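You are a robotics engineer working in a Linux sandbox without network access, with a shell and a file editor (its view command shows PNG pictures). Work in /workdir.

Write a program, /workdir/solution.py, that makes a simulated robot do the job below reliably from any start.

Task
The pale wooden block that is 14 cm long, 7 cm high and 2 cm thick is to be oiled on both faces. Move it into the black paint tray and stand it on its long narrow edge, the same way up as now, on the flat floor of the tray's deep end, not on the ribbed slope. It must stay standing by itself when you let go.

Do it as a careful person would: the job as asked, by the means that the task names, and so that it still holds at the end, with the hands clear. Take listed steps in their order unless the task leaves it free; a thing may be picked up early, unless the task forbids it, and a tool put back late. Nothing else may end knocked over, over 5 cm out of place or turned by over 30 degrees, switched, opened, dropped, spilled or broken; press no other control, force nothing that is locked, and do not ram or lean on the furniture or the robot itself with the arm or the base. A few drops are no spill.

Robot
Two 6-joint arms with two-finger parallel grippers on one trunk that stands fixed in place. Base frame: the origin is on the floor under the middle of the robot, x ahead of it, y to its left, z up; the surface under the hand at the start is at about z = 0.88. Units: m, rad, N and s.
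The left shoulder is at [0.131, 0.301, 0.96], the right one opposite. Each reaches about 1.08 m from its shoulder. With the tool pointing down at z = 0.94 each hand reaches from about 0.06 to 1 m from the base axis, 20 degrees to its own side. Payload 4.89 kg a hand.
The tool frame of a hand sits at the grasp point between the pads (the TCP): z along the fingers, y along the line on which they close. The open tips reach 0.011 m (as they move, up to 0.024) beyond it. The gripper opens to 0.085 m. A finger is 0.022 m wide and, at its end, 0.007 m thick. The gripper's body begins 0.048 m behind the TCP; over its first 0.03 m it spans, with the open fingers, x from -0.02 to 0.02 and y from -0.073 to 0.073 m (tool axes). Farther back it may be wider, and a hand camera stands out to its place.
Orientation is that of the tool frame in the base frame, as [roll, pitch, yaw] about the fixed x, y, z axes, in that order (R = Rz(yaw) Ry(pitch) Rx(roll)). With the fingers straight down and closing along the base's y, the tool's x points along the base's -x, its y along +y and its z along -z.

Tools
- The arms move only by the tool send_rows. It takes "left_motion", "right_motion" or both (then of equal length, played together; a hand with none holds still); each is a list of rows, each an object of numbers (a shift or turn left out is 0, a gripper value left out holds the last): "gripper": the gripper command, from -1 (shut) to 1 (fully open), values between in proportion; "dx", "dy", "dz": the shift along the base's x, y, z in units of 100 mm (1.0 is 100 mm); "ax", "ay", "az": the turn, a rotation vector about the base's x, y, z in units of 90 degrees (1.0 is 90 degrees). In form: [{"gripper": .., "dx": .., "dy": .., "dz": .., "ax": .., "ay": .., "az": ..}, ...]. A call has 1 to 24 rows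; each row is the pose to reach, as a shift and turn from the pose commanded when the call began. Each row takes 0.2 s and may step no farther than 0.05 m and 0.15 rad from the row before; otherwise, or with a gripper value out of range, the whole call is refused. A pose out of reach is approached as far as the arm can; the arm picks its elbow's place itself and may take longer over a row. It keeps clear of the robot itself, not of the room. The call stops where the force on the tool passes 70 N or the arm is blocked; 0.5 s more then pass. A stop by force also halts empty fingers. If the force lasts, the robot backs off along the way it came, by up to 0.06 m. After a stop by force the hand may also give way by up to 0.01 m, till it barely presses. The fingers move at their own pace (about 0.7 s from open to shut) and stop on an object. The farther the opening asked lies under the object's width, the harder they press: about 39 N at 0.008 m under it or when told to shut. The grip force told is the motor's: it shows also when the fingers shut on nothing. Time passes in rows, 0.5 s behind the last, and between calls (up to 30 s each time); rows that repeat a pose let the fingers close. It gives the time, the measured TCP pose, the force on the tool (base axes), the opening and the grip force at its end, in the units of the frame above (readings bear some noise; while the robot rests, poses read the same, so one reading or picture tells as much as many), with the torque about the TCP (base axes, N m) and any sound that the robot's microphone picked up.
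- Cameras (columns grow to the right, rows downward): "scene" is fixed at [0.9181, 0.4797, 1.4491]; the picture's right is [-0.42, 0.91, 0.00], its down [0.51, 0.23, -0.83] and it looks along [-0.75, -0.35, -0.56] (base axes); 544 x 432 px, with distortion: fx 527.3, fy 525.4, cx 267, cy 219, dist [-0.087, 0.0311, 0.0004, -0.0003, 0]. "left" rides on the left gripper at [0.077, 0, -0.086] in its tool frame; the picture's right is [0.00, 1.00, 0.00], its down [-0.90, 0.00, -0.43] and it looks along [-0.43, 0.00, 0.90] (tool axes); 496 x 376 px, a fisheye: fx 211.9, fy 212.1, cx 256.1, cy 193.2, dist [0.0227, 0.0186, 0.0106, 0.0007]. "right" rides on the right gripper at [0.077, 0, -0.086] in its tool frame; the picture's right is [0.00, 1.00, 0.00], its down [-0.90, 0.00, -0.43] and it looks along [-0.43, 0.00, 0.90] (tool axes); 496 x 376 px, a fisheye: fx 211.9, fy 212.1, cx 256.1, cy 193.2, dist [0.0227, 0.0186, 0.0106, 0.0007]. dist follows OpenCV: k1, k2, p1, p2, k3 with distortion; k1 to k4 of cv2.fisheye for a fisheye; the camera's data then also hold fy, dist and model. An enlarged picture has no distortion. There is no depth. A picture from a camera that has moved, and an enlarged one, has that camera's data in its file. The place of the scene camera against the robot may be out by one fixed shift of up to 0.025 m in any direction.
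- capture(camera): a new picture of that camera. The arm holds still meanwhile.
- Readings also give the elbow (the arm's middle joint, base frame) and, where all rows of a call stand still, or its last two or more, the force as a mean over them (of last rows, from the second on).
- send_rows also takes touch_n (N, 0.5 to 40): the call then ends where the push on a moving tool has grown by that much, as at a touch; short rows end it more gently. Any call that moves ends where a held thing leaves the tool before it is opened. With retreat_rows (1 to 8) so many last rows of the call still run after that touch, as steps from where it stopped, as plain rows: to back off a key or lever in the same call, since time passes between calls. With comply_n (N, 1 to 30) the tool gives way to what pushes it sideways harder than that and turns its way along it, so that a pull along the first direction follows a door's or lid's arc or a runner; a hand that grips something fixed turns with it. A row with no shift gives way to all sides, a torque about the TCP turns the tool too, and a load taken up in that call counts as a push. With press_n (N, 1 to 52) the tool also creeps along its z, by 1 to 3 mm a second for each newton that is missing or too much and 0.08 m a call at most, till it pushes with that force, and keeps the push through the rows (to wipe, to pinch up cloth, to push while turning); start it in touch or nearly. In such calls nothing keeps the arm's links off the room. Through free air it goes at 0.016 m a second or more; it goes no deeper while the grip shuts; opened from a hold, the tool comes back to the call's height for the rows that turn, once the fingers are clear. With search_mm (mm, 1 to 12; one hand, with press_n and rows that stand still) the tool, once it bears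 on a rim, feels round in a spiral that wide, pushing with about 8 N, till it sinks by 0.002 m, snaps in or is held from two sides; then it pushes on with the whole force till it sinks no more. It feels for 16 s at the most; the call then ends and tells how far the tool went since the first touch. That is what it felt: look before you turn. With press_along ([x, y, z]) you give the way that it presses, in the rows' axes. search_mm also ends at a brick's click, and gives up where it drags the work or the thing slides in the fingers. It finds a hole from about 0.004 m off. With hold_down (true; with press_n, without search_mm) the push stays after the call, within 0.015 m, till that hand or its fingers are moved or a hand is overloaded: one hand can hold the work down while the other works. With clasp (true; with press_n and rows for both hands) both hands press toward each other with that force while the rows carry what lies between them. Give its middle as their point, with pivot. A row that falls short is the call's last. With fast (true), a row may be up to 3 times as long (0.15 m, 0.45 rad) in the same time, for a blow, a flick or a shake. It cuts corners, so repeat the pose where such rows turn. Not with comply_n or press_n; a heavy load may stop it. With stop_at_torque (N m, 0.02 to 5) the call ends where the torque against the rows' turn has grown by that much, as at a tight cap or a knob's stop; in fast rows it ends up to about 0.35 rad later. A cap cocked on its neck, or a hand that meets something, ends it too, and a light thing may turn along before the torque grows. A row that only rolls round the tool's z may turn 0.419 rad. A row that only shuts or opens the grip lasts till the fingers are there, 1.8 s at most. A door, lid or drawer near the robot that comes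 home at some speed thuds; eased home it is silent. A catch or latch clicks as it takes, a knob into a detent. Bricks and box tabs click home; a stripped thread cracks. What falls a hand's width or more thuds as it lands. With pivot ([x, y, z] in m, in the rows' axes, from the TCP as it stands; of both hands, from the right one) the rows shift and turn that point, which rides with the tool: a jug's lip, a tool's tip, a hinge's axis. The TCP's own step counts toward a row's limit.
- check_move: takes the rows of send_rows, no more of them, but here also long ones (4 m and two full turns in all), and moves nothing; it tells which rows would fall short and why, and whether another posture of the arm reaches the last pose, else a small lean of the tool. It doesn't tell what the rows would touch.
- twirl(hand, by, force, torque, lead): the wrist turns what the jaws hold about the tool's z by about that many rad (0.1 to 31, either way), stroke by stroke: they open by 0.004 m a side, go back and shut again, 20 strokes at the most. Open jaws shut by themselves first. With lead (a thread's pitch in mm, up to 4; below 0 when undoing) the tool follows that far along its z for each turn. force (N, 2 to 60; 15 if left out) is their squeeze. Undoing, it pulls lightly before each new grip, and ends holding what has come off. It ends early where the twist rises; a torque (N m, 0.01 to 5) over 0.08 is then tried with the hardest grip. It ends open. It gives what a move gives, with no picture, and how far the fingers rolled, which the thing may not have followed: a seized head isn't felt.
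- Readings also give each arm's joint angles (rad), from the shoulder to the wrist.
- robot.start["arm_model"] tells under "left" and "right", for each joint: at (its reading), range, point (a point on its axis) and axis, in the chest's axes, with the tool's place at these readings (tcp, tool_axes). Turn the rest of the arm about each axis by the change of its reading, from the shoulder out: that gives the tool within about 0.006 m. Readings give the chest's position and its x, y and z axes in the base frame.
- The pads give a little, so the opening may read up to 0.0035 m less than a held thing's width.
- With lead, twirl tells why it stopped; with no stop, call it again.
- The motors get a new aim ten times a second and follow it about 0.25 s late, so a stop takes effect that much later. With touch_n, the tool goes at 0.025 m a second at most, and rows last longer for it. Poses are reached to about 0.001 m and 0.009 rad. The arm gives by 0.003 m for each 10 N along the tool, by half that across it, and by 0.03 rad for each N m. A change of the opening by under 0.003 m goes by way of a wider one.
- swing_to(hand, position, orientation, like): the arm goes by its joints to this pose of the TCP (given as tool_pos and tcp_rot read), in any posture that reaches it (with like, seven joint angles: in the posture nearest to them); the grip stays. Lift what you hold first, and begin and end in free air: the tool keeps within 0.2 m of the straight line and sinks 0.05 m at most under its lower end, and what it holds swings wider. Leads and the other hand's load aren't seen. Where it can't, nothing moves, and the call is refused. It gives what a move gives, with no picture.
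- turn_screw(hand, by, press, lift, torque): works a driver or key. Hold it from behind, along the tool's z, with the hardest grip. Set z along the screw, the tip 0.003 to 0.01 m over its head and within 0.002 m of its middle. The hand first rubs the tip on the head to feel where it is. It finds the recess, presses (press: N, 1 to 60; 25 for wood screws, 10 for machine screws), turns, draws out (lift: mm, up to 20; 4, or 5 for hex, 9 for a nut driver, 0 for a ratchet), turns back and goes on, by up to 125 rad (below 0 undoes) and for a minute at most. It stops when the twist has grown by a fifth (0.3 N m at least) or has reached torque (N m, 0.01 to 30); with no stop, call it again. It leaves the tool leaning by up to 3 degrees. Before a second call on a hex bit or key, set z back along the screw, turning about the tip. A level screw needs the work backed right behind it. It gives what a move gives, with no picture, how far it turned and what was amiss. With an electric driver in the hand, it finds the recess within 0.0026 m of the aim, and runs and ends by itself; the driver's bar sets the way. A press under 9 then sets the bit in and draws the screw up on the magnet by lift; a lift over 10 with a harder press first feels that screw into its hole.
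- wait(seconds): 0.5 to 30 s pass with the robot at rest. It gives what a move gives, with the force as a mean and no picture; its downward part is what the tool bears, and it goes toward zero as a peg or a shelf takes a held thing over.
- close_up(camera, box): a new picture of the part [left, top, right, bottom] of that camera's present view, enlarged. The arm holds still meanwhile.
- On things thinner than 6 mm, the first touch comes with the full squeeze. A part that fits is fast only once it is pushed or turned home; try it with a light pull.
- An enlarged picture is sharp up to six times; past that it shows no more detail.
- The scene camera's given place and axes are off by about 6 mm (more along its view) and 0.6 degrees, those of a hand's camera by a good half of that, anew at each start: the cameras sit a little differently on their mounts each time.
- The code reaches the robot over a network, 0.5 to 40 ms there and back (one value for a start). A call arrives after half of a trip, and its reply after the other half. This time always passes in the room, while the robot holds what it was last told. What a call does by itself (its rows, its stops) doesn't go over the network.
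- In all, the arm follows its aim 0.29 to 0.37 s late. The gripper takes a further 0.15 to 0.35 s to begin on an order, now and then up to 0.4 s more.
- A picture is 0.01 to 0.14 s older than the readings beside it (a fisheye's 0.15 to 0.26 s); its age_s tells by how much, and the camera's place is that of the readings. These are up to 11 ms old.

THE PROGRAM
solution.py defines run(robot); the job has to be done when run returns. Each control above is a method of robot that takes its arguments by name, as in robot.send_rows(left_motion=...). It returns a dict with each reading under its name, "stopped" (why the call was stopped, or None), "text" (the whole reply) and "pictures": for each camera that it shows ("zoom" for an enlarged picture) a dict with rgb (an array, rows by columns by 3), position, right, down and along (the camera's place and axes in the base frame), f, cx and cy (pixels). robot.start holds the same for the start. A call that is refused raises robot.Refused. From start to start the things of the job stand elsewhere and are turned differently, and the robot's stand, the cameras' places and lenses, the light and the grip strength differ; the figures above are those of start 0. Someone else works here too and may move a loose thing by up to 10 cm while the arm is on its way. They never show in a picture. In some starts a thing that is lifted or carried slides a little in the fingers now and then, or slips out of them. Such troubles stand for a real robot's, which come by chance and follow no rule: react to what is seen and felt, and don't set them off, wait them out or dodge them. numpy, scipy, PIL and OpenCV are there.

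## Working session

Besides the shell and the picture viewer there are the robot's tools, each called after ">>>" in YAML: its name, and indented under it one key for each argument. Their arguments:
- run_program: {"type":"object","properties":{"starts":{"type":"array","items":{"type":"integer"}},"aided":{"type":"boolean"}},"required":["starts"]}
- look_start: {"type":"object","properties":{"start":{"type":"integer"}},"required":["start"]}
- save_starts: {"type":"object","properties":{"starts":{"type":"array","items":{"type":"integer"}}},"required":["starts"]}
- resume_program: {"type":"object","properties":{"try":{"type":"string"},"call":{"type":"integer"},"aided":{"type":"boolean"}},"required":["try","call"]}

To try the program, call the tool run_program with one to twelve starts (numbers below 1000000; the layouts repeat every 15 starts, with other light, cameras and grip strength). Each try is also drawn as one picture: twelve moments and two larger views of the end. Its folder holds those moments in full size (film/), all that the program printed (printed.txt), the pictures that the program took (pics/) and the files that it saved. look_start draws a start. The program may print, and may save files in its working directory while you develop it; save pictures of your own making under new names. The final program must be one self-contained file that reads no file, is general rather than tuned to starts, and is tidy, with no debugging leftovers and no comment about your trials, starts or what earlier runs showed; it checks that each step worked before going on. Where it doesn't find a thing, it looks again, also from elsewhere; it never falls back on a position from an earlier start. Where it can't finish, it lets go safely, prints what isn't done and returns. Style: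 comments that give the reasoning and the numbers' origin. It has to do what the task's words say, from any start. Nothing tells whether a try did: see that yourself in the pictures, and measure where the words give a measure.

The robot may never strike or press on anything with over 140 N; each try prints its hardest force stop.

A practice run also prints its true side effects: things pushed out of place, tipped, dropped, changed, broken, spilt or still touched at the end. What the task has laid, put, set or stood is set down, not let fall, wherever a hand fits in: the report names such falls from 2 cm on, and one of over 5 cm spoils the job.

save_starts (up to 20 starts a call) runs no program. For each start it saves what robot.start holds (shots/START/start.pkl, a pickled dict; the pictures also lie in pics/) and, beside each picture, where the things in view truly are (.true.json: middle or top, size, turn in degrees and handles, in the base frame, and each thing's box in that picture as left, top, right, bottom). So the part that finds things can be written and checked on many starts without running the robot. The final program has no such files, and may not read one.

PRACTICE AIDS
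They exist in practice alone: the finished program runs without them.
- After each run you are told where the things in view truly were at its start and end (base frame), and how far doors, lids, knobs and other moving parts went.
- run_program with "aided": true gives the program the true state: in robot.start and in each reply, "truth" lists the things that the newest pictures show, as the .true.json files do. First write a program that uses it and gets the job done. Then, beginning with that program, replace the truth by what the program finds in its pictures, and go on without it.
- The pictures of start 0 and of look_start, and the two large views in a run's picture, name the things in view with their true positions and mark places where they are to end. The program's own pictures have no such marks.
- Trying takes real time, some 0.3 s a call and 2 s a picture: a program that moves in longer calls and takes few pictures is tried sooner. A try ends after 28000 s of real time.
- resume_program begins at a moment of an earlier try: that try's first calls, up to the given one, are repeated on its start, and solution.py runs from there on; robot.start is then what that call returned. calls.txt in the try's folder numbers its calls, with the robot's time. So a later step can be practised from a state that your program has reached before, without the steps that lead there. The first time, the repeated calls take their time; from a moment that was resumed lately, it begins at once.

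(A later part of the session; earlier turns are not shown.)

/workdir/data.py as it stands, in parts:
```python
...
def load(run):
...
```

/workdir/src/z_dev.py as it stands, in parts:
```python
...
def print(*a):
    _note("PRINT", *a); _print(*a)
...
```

>>> run_program:
  starts: [5,13,45]
  aided: true

```text
start 5: the program ran to its end; ended at 35 s after 23 calls; force stops 0; side effects: vise block tipped; vise block is still touched; paint tray is still touched; picture: runs/007_start5/film.png
truly, at the start (base frame, m): maple offcut middle [0.374, 0.242, 0.915], turned -9.0 degrees; paint tray top [0.619, -0.21, 0.884], turned 92.0 degrees; dowel 3 middle [0.777, -0.45, 0.93], slid to 0.0 (shut -0.001, open 0.015); paint tray middle [0.616, -0.105, 0.912], turned 92.0 degrees; corner glue block middle [0.85, -0.225, 0.895], turned 95.0 degrees; maple end panel middle [0.67, 0.27, 0.889], turned 88.0 degrees; dowel 2 middle [0.78, -0.53, 0.93], slid to 0.0 (shut -0.001, open 0.015); hanging cleat middle [0.61, -0.55, 0.889], turned 87.0 degrees; dowelled rail middle [0.78, -0.53, 0.899], turned 92.0 degrees; dowel 1 middle [0.783, -0.61, 0.93], slid to 0.0 (shut -0.001, open 0.015); battery charger cord middle [1.003, -0.222, 0.931]; battery charger plug middle [1.034, -0.15, 1.0], turned -90.0 degrees; ear defenders middle [0.37, 0.6, 0.921], turned 90.0 degrees; battery pack middle [1.04, -0.4, 0.954], turned -90.0 degrees; brad nailer safety tip middle [0.918, 0.052, 1.084], slid to -0.0 (shut 0.0, open 0.006); panel with scribe moulding middle [0.67, 0.57, 0.893], turned -179.0 degrees
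truly, at the end (base frame, m): maple offcut middle [0.584, -0.207, 1.038], turned 29.0 degrees; paint tray top [0.646, -0.215, 0.884], turned 95.0 degrees; paint tray middle [0.637, -0.11, 0.913], turned 95.0 degrees; corner glue block middle [0.85, -0.225, 0.895], turned 95.0 degrees; drawer bottom screw 4 middle [0.56, -0.847, 0.975], slid to 0.0 (shut -0.001, open 0.019); hanging cleat middle [0.61, -0.55, 0.889], turned 87.0 degrees; dowel 1 middle [0.783, -0.61, 0.93], slid to 0.0 (shut -0.001, open 0.015); dowel 3 middle [0.777, -0.45, 0.93], slid to 0.0 (shut -0.001, open 0.015); dowel 2 middle [0.78, -0.53, 0.93], slid to 0.0 (shut -0.001, open 0.015); drawer bottom screw 3 middle [0.765, -0.833, 0.975], slid to 0.0 (shut -0.001, open 0.019); dowelled rail middle [0.78, -0.53, 0.899], turned 92.0 degrees; flat carpenter pencil middle [0.85, -0.73, 0.883], turned 160.0 degrees; upturned drawer box middle [0.67, -0.95, 0.924], turned 94.0 degrees; cordless driver chuck middle [0.926, -0.878, 1.084], turned to -0.0 degrees (shut 0.0, open 360.0); brad nailer safety tip middle [0.918, 0.052, 1.084], slid to -0.0 (shut 0.0, open 0.006); glue gun trigger middle [0.994, -0.687, 1.034], slid to -0.0 (shut 0.0, open 0.008)
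truly, parts that move: dowel 3 slides from -1 (shut) to 15 (open) mm: 0 at the start, 0 to 0 on the way, 0 at the end; dowel 2 slides from -1 (shut) to 15 (open) mm: 0 at the start, 0 to 0 on the way, 0 at the end; dowel 1 slides from -1 (shut) to 15 (open) mm: 0 at the start, 0 to 0 on the way, 0 at the end; brad nailer safety tip slides from 0 (shut) to 6 (open) mm: -0 at the start, -0 to -0 on the way, -0 at the end; brad nailer trigger slides from 0 (shut) to 8 (open) mm: -0 at the start, -0 to -0 on the way, -0 at the end; orbital sander switch turns from 0 (shut) to 50 (open) degrees: -0 at the start, -0 to -0 on the way, -0 at the end; drawer bottom screw 3 slides from -1 (shut) to 19 (open) mm: 0 at the start, 0 to 0 on the way, 0 at the end; glue gun trigger slides from 0 (shut) to 8 (open) mm: -0 at the start, -0 to -0 on the way, -0 at the end
Trouble: the tray is out of this hand's reach
NOT DONE

start 13: the program ran to its end; ended at 38 s after 25 calls; force stops 0; side effects: vise block tipped; vise block is still touched; picture: runs/007_start13/film.png
truly, at the start (base frame, m): maple offcut middle [0.476, 0.364, 0.915], turned -108.0 degrees; paint tray top [0.466, -0.162, 0.884], turned 21.0 degrees; paint tray middle [0.565, -0.125, 0.912], turned 21.0 degrees; maple end panel middle [0.77, 0.32, 0.889], turned 88.0 degrees; corner glue block middle [0.865, -0.12, 0.895], turned 95.0 degrees; ear defenders middle [0.47, 0.65, 0.921], turned 90.0 degrees; panel with scribe moulding middle [0.77, 0.62, 0.893], turned -179.0 degrees
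truly, at the end (base frame, m): maple offcut middle [0.453, -0.111, 1.031], turned 151.0 degrees; paint tray top [0.466, -0.162, 0.884], turned 21.0 degrees; paint tray middle [0.565, -0.125, 0.912], turned 21.0 degrees; hanging cleat middle [0.71, -0.5, 0.889], turned 87.0 degrees; drawer bottom screw 4 middle [0.66, -0.797, 0.975], slid to 0.0 (shut -0.001, open 0.019); dowel 1 middle [0.883, -0.56, 0.93], slid to 0.0 (shut -0.001, open 0.015); dowel 2 middle [0.88, -0.48, 0.93], slid to 0.0 (shut -0.001, open 0.015); spring clamp middle [0.482, -0.82, 0.892], turned 160.0 degrees; corner glue block middle [0.865, -0.12, 0.895], turned 95.0 degrees; dowel 3 middle [0.877, -0.4, 0.93], slid to 0.0 (shut -0.001, open 0.015); dowelled rail middle [0.88, -0.48, 0.899], turned 92.0 degrees
truly, parts that move: drawer bottom screw 4 slides from -1 (shut) to 19 (open) mm: 0 at the start, 0 to 0 on the way, 0 at the end; dowel 1 slides from -1 (shut) to 15 (open) mm: 0 at the start, 0 to 0 on the way, 0 at the end; dowel 2 slides from -1 (shut) to 15 (open) mm: 0 at the start, 0 to 0 on the way, 0 at the end; dowel 3 slides from -1 (shut) to 15 (open) mm: 0 at the start, 0 to 0 on the way, 0 at the end; top tool chest drawer slides from 0 (shut) to 215 (open) mm: 0 at the start, 0 to 0 on the way, 0 at the end
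Trouble: stopped in row 13 (left hand): the arm was blocked (forearm on something outside); the commanded pose is now the measured one
NOT DONE

start 45: the program ran to its end; ended at 58 s after 56 calls; force stops 0; side effects: vise block tipped; vise block is still touched; picture: runs/007_start45/film.png
truly, at the start (base frame, m): maple offcut middle [0.385, 0.424, 0.915], turned 165.0 degrees; paint tray top [0.439, 0.042, 0.884], turned -94.0 degrees; paint tray middle [0.432, -0.063, 0.912], turned -94.0 degrees; ear defenders middle [0.42, 0.65, 0.921], turned 90.0 degrees; maple end panel middle [0.72, 0.32, 0.889], turned 88.0 degrees; cedar shim middle [0.9, 0.2, 0.884], turned 94.0 degrees; panel with scribe moulding middle [0.72, 0.62, 0.893], turned -179.0 degrees
truly, at the end (base frame, m): maple offcut middle [0.399, 0.033, 1.055], turned 172.0 degrees; paint tray top [0.441, 0.039, 0.884], turned -94.0 degrees; paint tray middle [0.434, -0.066, 0.913], turned -94.0 degrees; hanging cleat middle [0.66, -0.5, 0.889], turned 87.0 degrees; drawer bottom screw 4 middle [0.61, -0.797, 0.975], slid to 0.0 (shut -0.001, open 0.019)
truly, parts that move: drawer bottom screw 4 slides from -1 (shut) to 19 (open) mm: 0 at the start, 0 to 0 on the way, 0 at the end
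Trouble: the block couldn't be brought down on the tray's floor
NOT DONE
```

View /workdir/runs/007_start5/film.png

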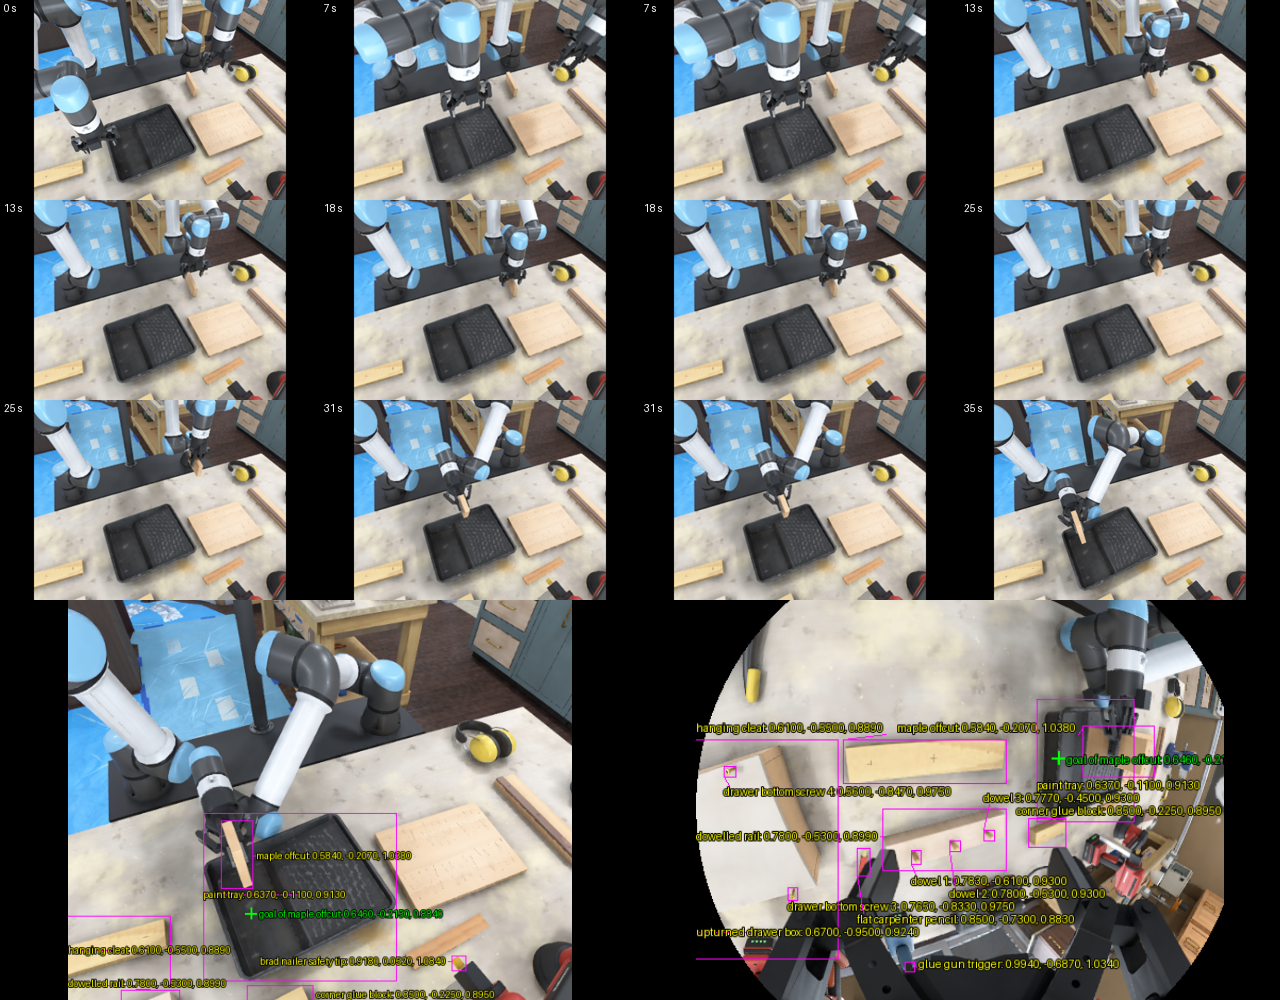

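```bash
cd /workdir; cut -c1-220 runs/007_start5/out.txt; python - <<'E'
import pickle
L=pickle.load(open('runs/007_start5/log.pkl','rb'))
for t,r in L:
    if 'left_joint angles' in r: print(t,r['left_joint angles'],r['left_tcp_rot'],r['left_elbow'])
E
```

```text
1 3.0 find_things/survey/move l[0.4801, 0.2997, 1.2201] F[-0.1, 0.0, -0.5] g0.0849 r[0.5201, -0.1199, 1.2201] F[0.7, -0.2, 0.4] g0.085
2   cap left maple:[0.374, 0.242, 0.915],-9.0,t0 paint:[0.616, -0.105, 0.912],92.0,t0
3   cap right maple:[0.374, 0.242, 0.915],-9.0,t0 paint:[0.616, -0.105, 0.912],92.0,t0
      search black [0.615, -0.1036, 0.9125] yaw 92.0 up [0.0, 0.0, 1.0] q 0.93 0.6s
      search wood [0.372, 0.2399, 0.915] yaw 170.5 up [0.0, 0.0, 1.0] q 0.99 0.7s
4 7.1 find_things/find_deep_end/travel/move l[0.5995, 0.3165, 1.1996] F[-1.3, -0.6, 0.4] g0.0849 r[0.655, -0.1032, 1.1998] F[0.7, 0.0, 0.5] g0.085
5   cap right maple:[0.374, 0.242, 0.915],-9.0,t0 paint:[0.616, -0.105, 0.912],92.0,t0
6   cap left maple:[0.374, 0.242, 0.915],-9.0,t0 paint:[0.616, -0.105, 0.912],92.0,t0
      search black [0.6166, -0.1037, 0.9125] yaw 91.7 up [0.0, 0.0, 1.0] q 0.86 0.4s
7 11.1 pick_standing/travel/move l[0.3724, 0.2403, 1.0522] F[-0.9, 0.3, 0.3] g0.0849 r[0.6001, -0.5248, 1.1998] F[-0.1, -0.2, -0.9] g0.085
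8   cap left maple:[0.374, 0.242, 0.915],-9.0,t0 paint:[0.616, -0.105, 0.912],92.0,t0
      search wood [0.3736, 0.2402, 0.9177] yaw 170.7 up [0.0, 0.0, 1.0] q 1.0 0.0s
9 12.9 pick_standing/travel/move l[0.3736, 0.2401, 0.9821] F[-1.3, 0.3, -0.3] g0.0849 r[0.5995, -0.5233, 1.1996] F[0.2, 0.1, 1.2] g0.085
10   cap left maple:[0.374, 0.242, 0.915],-9.0,t0 paint:[0.616, -0.105, 0.912],92.0,t0
      search wood [0.3747, 0.2398, 0.9176] yaw 170.7 up [0.0, 0.0, 1.0] q 1.0 0.1s
11 14.4 pick_standing/move l[0.3745, 0.24, 0.9821] F[0.3, 0.8, 0.2] g0.0849
12 18.5 pick_standing/move l[0.3747, 0.2399, 0.9221] F[-0.2, -0.2, 0.7] g0.0849
13   cap left maple:[0.374, 0.242, 0.915],-9.0,t0 paint:[0.616, -0.105, 0.912],92.0,t0
14 20.2 pick_standing/grip l[0.3746, 0.2399, 0.9222] F[-0.9, 0.7, 1.7] g0.0195
15   cap left maple:[0.373, 0.24, 0.915],-9.0,t0 paint:[0.616, -0.105, 0.912],92.0,t0
16 22.8 place/lift/move l[0.3746, 0.2395, 1.0065] F[0.1, -0.3, -1.5] g0.0195
17   cap left maple:[0.373, 0.24, 1.0],-9.0,t0 paint:[0.616, -0.105, 0.912],92.0,t0
      search wood [0.3584, 0.2423, 0.9723] yaw 169.7 up [0.94, -0.15, 0.31] q 1.0 0.1s
18 25.3 place/lift/move l[0.3745, 0.2398, 1.0764] F[0.0, -0.1, -0.7] g0.0195
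19   cap left maple:[0.373, 0.24, 1.069],-9.0,t0 paint:[0.616, -0.105, 0.912],92.0,t0
      search wood [0.3398, 0.245, 1.0332] yaw 143.3 up [0.99, -0.16, 0.02] q 0.85 0.1s
20 30.9 place/travel/move l[0.521, -0.0852, 1.0478] F[0.7, 0.1, -1.9] g0.0188 r[0.6001, -0.5989, 1.2001] F[0.3, 0.1, 0.0] g0.085
21 34.5 place/travel/move l[0.577, -0.2071, 1.0398] F[-0.4, -0.3, -1.5] g0.0188 r[0.6, -0.627, 1.2007] F[-1.2, 0.1, 1.0] g0.085 the left forearm leant on something, up to 25 N
22   cap left maple:[0.584, -0.207, 1.038],29.0,t89 paint:[0.637, -0.11, 0.913],95.0,t0
23   cap right maple:[0.584, -0.207, 1.038],29.0,t89 paint:[0.637, -0.11, 0.913],95.0,t0
      search wood [0.6223, -0.2054, 1.0034] yaw -177.9 up [-0.11, 0.01, 0.99] q 0.73 0.1s
      search black [0.6357, -0.1274, 0.9125] yaw 96.4 up [0.0, 0.0, 1.0] q 0.62 0.2s
PRINT Trouble: the tray is out of this hand's reach
PRINT NOT DONE
start [0.073, -0.096, 0.0, 1.689, 1.593, 1.571, 0.073] [3.142, 0.0, 3.141] [0.0199, 0.4144, 1.3832]
find_things/survey/move [-0.033, -0.159, 0.0, 1.518, 1.36, 1.571, -0.033] [3.142, 0.0, 3.141] [-0.0071, 0.4106, 1.3794]
find_things/find_deep_end/travel/move [-0.253, 0.082, 0.0, 1.37, 1.33, 1.14, -0.279] [-2.694, -0.002, -3.142] [0.0932, 0.4219, 1.3828]
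pick_standing/travel/move [0.138, -0.368, 0.0, 2.098, 1.73, 1.566, -0.026] [-3.136, 0.0, 2.977] [-0.0922, 0.4354, 1.3578]
pick_standing/travel/move [0.143, -0.312, 0.0, 2.25, 1.939, 1.574, -0.021] [3.138, 0.002, 2.978] [-0.0708, 0.4322, 1.3633]
pick_standing/move [0.143, -0.309, 0.0, 2.248, 1.941, 1.574, -0.019] [3.138, 0.002, 2.978] [-0.0693, 0.4316, 1.3635]
pick_standing/move [0.138, -0.223, 0.0, 2.36, 2.136, 1.566, -0.026] [-3.137, -0.001, 2.978] [-0.0331, 0.4239, 1.3741]
pick_standing/grip [0.138, -0.223, 0.0, 2.36, 2.136, 1.566, -0.026] [-3.137, 0.0, 2.978] [-0.0331, 0.4239, 1.3741]
place/lift/move [0.138, -0.332, 0.0, 2.196, 1.862, 1.566, -0.024] [-3.137, 0.0, 2.978] [-0.0762, 0.4331, 1.3597]
place/lift/move [0.138, -0.37, 0.0, 2.037, 1.667, 1.566, -0.024] [-3.137, -0.001, 2.978] [-0.0917, 0.4311, 1.3574]
place/travel/move [0.89, 0.483, 0.0, 1.82, 3.199, 2.375, 0.469] [3.033, 1.121, 3.058] [0.1802, 0.2624, 1.3355]
place/travel/move [0.969, 1.026, 0.0, 1.189, 3.744, 2.58, 0.045] [-2.745, 1.546, -2.705] [0.2617, 0.1174, 1.1797]
```

```bash
cd /workdir && cat build.sh && cat src/a_vision.py
```

```text
#!/bin/bash
cd /workdir
cat src/a_vision.py src/b_hands.py src/c_job.py > solution.py
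if [ "$1" != clean ]; then cat src/z_dev.py $1 >> solution.py; fi
python -c "import ast;ast.parse(open('solution.py').read())" && wc -l solution.py
import itertools
from collections import namedtuple

import cv2
import numpy as np
from scipy.ndimage import map_coordinates
from scipy.spatial.transform import Rotation as Rot

# Sizes in metres.  The bench height and the block's size are the task's (the
# fingers read the "2 cm" as 0.019); the tray was measured, its floor by touch.
BENCH_Z = 0.88
LENGTH, THICK, HEIGHT = 0.14, 0.019, 0.07
TRAY_LENGTH, TRAY_WIDTH, TRAY_HEIGHT = 0.34, 0.28, 0.065
TRAY_DRAFT = 0.018               # the walls lean in by this much from rim to foot
RIM_Z = BENCH_Z + TRAY_HEIGHT
FLOOR_Z = BENCH_Z + 0.004
# The tray's x runs from the deep end to the slope, from the tray's middle.
FLOOR_X, FLOOR_HALF_WIDTH = (-0.150, -0.055), 0.115
UP = np.array([0.0, 0.0, 1.0])


class Pose(namedtuple("Pose", "pos axes")):
    """A place and a rotation matrix.  Block: x long, y through, z up."""

    def at(self, local):
        return self.pos + np.asarray(local) @ self.axes.T

    def local(self, point):
        return (np.asarray(point) - self.pos) @ self.axes

    def __matmul__(self, other):
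        return Pose(self.at(other.pos), self.axes @ other.axes)

    def inverse(self):
        return Pose(self.local(np.zeros(3)), self.axes.T)

    @property
    def yaw(self):
        return np.arctan2(self.axes[1, 0], self.axes[0, 0])


def turn(vector):
    return Rot.from_rotvec(vector).as_matrix()


def wrap(angle, period=2 * np.pi):
    return (angle + period / 2) % period - period / 2


def unit(v):
    return v / np.maximum(np.linalg.norm(v, axis=-1, keepdims=True), 1e-9)


def grid(*ranges):
    return np.array(list(itertools.product(*ranges)), float)


def ramp(value, low, high):
    return np.clip((value - low) / (high - low), 0, 1)


# ------------------------------------------------------------------ seeing

class View:
    """One picture of a hand camera, turned into maps of "wood" and "black"."""

    def __init__(self, picture, tool, gap, cast=None):
        self.picture = picture
        self.pos = np.array(picture["position"], float)
        self.axes = np.array([picture[k] for k in ("right", "down", "along")], float)
        rgb = cv2.GaussianBlur(picture["rgb"].astype(np.float32), (0, 0), 0.8)
        self.seen = self._unhidden(rgb.shape[:2], tool, gap)
        self.light = rgb.mean(axis=2)
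        # Log ratios of the channels don't change in shadow (+8 calms the noise
        # in the dark).  The bench fills most of the bright half of a picture
        # from high up and so gives the camera's colour cast; closer pictures
        # are handed that cast.
        log = np.log(rgb + 8)
        chroma = log[..., :2] - log[..., 1:]
        level = np.clip(np.percentile(self.light[self.seen], 85), 150, 230)
        burnt = ramp(rgb[..., 0], 244, 252)
        bench = self.seen & (self.light > 0.7 * level) & (burnt == 0)
        self.cast = np.median(chroma[bench], axis=0) if cast is None else cast
        red, yellow = np.moveaxis(chroma - self.cast, 2, 0)
        # Maple is 0.08 to 0.2 redder and 0.15 to 0.3 yellower than the bench.
        # Stains are only yellower, plastic is far yellower, the floor is dark.
        # Where glare has burnt out the red channel, yellowness has to do alone.
        self.wood = (np.minimum(np.maximum(ramp(red, 0.015, 0.075), burnt), ramp(yellow, 0.03, 0.14))
                     * ramp(yellow, 0.65, 0.5) * ramp(self.light / level, 0.25, 0.45))
        # The tray is under half as bright as the bench, and not brown as the floor is.
        brown = ramp(cv2.GaussianBlur(red, (0, 0), 1.5), 0.02, 0.12)
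        self.black = ramp(self.light / level, 0.7, 0.4) * (1 - 0.7 * brown)

    def _unhidden(self, shape, tool, gap):
        """Pixels inside the lens's circle that the hand's own gripper leaves free."""
        rows, cols = np.indices(shape)
        radius = np.hypot(cols - self.picture["cx"], rows - self.picture["cy"])
        free = (radius < 1.18 * self.picture["f"]).astype(np.uint8)
        inner, tip = gap / 2 - 0.002, 0.028 - 0.012 * (gap / 0.085) ** 2
        parts = [grid((-0.036, 0.036), (-0.022, 0.022), (-0.09, -0.062))]
        for side in (-1, 1):
            pad = grid((-0.013, 0.013), (inner, inner + 0.014), (tip - 0.045, tip))
            knuckle = grid((-0.022, 0.022), (inner, inner + 0.034), (tip - 0.046,))
            root = grid((-0.024, 0.024), (0.008, 0.078), (-0.075,))
            parts += [pad * (1, side, 1), np.vstack([knuckle, root]) * (1, side, 1)]
        for part in parts:
            # Straight edges bend in a fisheye, hence the points between the corners.
            points = np.concatenate([part[:, None] * s + part * (1 - s) for s in (0.25, 0.5)])
            pixels = self.project(tool.at(points.reshape(-1, 3)))
            cv2.fillConvexPoly(free, cv2.convexHull(pixels.astype(np.int32)), 0)
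        return free.astype(bool)

    def project(self, points):
        """Pixels of base-frame points (OpenCV's fisheye model)."""
        p = self.picture
        v = (points - self.pos) @ self.axes.T
        r = np.maximum(np.hypot(v[..., 0], v[..., 1]), 1e-9)
        angle = np.arctan2(r, v[..., 2])
        bent = angle * np.polyval([*p["dist"][::-1], 1], angle ** 2) / r
        return np.stack([p["cx"] + p["f"] * bent * v[..., 0],
                         p["cy"] + p["fy"] * bent * v[..., 1]], axis=-1)

    def sample(self, image, points, smooth=False):
        """The image's values at the points, and whether each is in sight."""
        pixels = self.project(points)
        rows, cols = image.shape
        x, y = np.clip(pixels[..., 0], 0, cols - 1), np.clip(pixels[..., 1], 0, rows - 1)
        i, j = np.rint(y).astype(int), np.rint(x).astype(int)
        seen = self.seen[i, j] & (x == pixels[..., 0]) & (y == pixels[..., 1])
        return (map_coordinates(image, [y, x], order=1) if smooth else image[i, j]), seen


class Solid:
    """A box, or a box that narrows downward, whose outline is matched to a colour map."""

    def __init__(self, colour, size, draft=0.0):
        self.colour = colour
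        signs = grid((-1, 1), (-1, 1), (-1, 1))
        self.corners = signs * size / 2 - draft * signs * (1, 1, 0) * (signs[:, 2:] < 0)
        pairs = [(a, b) for a, b in itertools.combinations(range(8), 2)
                 if np.sum(signs[a] != signs[b]) == 1]
        start, end = self.corners[np.array(pairs).T]
        self.lengths = np.linalg.norm(end - start, axis=1)
        self.directions = unit(end - start)
        self.start, self.end = start, end
        # For each edge, the outward normals of the two faces that meet in it.
        self.normals = np.array([[self._normal(signs[:, k] == signs[a, k])
                                  for k in range(3) if signs[a, k] == signs[b, k]]
                                 for a, b in pairs])

    def _normal(self, on_face):
        a, b, c, _ = self.corners[on_face]
        normal = unit(np.cross(b - a, c - a))
        return normal * np.sign(normal @ a)

    def outline(self, view, pos, axes, count, coarse=0.0):
        """For many poses: points on the edges, outward steps, and weights.

        A step is one pixel, or `coarse` metres where that is more.  The weight is
        the length in steps that a point stands for, and zero off the outline.
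        """
        eye = np.einsum("hi,hij->hj", view.pos - pos, axes)
        facing = np.einsum("efi,hei->hef", self.normals, eye[:, None] - self.start) > 0
        # The corners are rounded or blurred, so the edges' ends are left out.
        share = np.linspace(0.1, 0.9, count)[:, None]
        points = self.start[:, None] + (self.end - self.start)[:, None] * share
        ray = points - eye[:, None, None]
        pixel = np.maximum(np.linalg.norm(ray, axis=-1) / view.picture["f"], coarse)
        across = np.cross(self.directions[:, None], unit(ray))
        weight = ((facing[..., 0] != facing[..., 1]) * self.lengths / count)[..., None]
        weight = weight * np.linalg.norm(across, axis=-1) / pixel
        out = unit(across) * (np.sign(np.sum(across * points, axis=-1)) * pixel)[..., None]
        back = axes.transpose(0, 2, 1)
        return (points.reshape(-1, 3) @ back + pos[:, None],
                out.reshape(len(pos), -1, 3) @ back, weight.reshape(len(pos), -1))

    def match(self, views, pos, axes, reach=3.0, count=8, coarse=0.0005):
        """Per pose, the shares of the outline that show as a colour edge and that are in sight."""
        edge, sight = np.zeros((2, len(pos)))
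        for view in views:
            points, out, weight = self.outline(view, pos, axes, count, coarse)
            image = getattr(view, self.colour)
            inside, seen_in = view.sample(image, points - reach * out)
            outside, seen_out = view.sample(image, points + reach * out)
            weight = weight / weight.sum(axis=1, keepdims=True) * (seen_in & seen_out)
            edge += np.sum(weight * ramp(inside - outside, 0.05, 0.5), axis=1) / len(views)
            sight += weight.sum(axis=1) / len(views)
        return edge, sight

    def quality(self, views, pose):
        """Share of the outline in sight that shows as an edge; low if little is in sight."""
        edge, sight = self.match(views, pose.pos[None], pose.axes[None])
        return edge[0] / max(sight[0], 0.3)

    def refine(self, views, pose, freedom):
        """Pull the outline onto the nearest colour edges (robust Gauss-Newton).

        freedom: the expected error of the given pose along, then about, its own axes.
        """
        freedom, change = np.array(freedom, float), np.zeros(6)
        for reach, coarse in ((10, 0.0015), (8, 0.0012), (6, 0.0009), (5, 0.0006), (4, 0.0004), (3, 0), (3, 0)):
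            offsets = np.arange(-reach, reach + 0.1, 0.5)
            normal, pull = np.eye(6), -change
            for view in views:
                points, out, weight = (a[0] for a in self.outline(
                    view, pose.pos[None], pose.axes[None], 24, coarse))
                points, out, weight = points[weight > 0], out[weight > 0], weight[weight > 0]
                span = np.arange(-reach - 2, reach + 2.1, 0.5)[:, None]
                values, seen = view.sample(getattr(view, self.colour),
                                           points[:, None] + span * out[:, None], True)
                # The fall of the colour over 4 pixels; its centre of mass is the edge.
                fall = values[:, :-8] - values[:, 8:]
                strength = fall.max(axis=1).clip(0)
                peak = offsets[np.argmax(fall - 0.02 * np.abs(offsets), axis=1)]
                mass = (fall - 0.6 * strength[:, None]).clip(0) * (np.abs(offsets - peak[:, None]) <= 3)
                miss = mass @ offsets / (mass.sum(axis=1) + 1e-9)
                weight = (np.minimum(weight / 5, 1) * ramp(strength, 0.2, 0.6) * seen.all(axis=1)
                          / (1 + (2 * miss / reach) ** 2))
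                per_metre = out @ pose.axes / np.sum(out * out, axis=1, keepdims=True)
                slope = np.hstack([per_metre, np.cross(pose.local(points), per_metre)]) * freedom
                normal += slope.T @ (slope * weight[:, None])
                pull += slope.T @ (miss * weight)
            step = np.linalg.solve(normal, pull)
            change += step
            pose = pose @ Pose((step * freedom)[:3], turn((step * freedom)[3:]))
        return pose

    def search(self, views, places, turns, freedom, keep=6):
        """The best fit among all places and turns: (pose, quality)."""
        def coloured(points):
            """Where no view contradicts the colour and at least one shows it."""
            values, seen = np.array([v.sample(getattr(v, self.colour), points) for v in views]).swapaxes(0, 1)
            return np.all((values > 0.3) | (seen == 0), axis=0), np.any(seen > 0, axis=0)

        # Cheap tests first: the middle, then points two thirds out to the corners.
        places = places[np.logical_and(*coloured(places))]
        p, t = np.indices((len(places), len(turns))).reshape(2, -1)
        misses = np.zeros(len(p), int)
        for corner in self.corners * 0.66:
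            misses += ~coloured(places[p] + (turns @ corner)[t])[0]
            p, t, misses = (a[misses <= 2] for a in (p, t, misses))
        if len(p) == 0:
            return None, 0.0
        pos, axes = places[p], turns[t]
        # Outline in sight counts for a pose where over a third of it is an edge, else against.
        merit = np.concatenate([np.dot((1, -0.45), self.match(views, pos[i:i + 2000], axes[i:i + 2000], 4.0, 3, 0.001))
                                for i in range(0, len(pos), 2000)])
        fits = []
        for _ in range(keep):
            best = np.argmax(merit)
            pose = self.refine(views, Pose(pos[best], axes[best]), freedom)
            fits.append((np.dot((1, -0.65), self.match(views, pose.pos[None], pose.axes[None]))[0], pose))
            alike = np.abs(np.sum(axes * axes[best], axis=1)).min(axis=1) > 0.95
            merit[alike & (np.linalg.norm(pos - pos[best], axis=1) < 0.03)] = -np.inf
        pose = max(fits, key=lambda fit: fit[0])[1]
        return pose, self.quality(views, pose)


BLOCK = Solid("wood", (LENGTH, THICK, HEIGHT))
TRAY = Solid("black", (TRAY_LENGTH, TRAY_WIDTH, TRAY_HEIGHT), TRAY_DRAFT)
# Expected errors for Solid.refine.  What stands on the bench only shifts and yaws.
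STANDING = (0.02, 0.02, 0.0, 0.0, 0.0, 0.2)
FREE = (0.02, 0.02, 0.02, 0.2, 0.2, 0.2)


def yaws(step_degrees):
    return turn(np.radians(np.arange(0, 180, step_degrees))[:, None] * UP)


def places_around(point, half_x, half_y, step, heights):
    return grid(point[0] + np.arange(-half_x, half_x + step / 2, step),
                point[1] + np.arange(-half_y, half_y + step / 2, step), heights)


def ribbing(view, tray):
    """How much more fine texture the tray's +x end shows than its -x end (a log ratio)."""
    # Turned end for end, this patch of the slope falls on the bare floor.
    patch = grid(np.linspace(0.075, 0.125, 14), np.linspace(-0.08, 0.08, 30), (-0.01,))
    log = np.log(view.light + 8)
    detail = np.abs(log - cv2.GaussianBlur(log, (0, 0), 2.0))
    rough = []
    for end in (1, -1):
        values, seen = view.sample(detail, tray.at(patch * (end, 1, 1)))
        if seen.mean() < 0.4:
            return 0.0
        rough.append(np.median(values[seen]))
    return np.log(rough[0] / rough[1])
```

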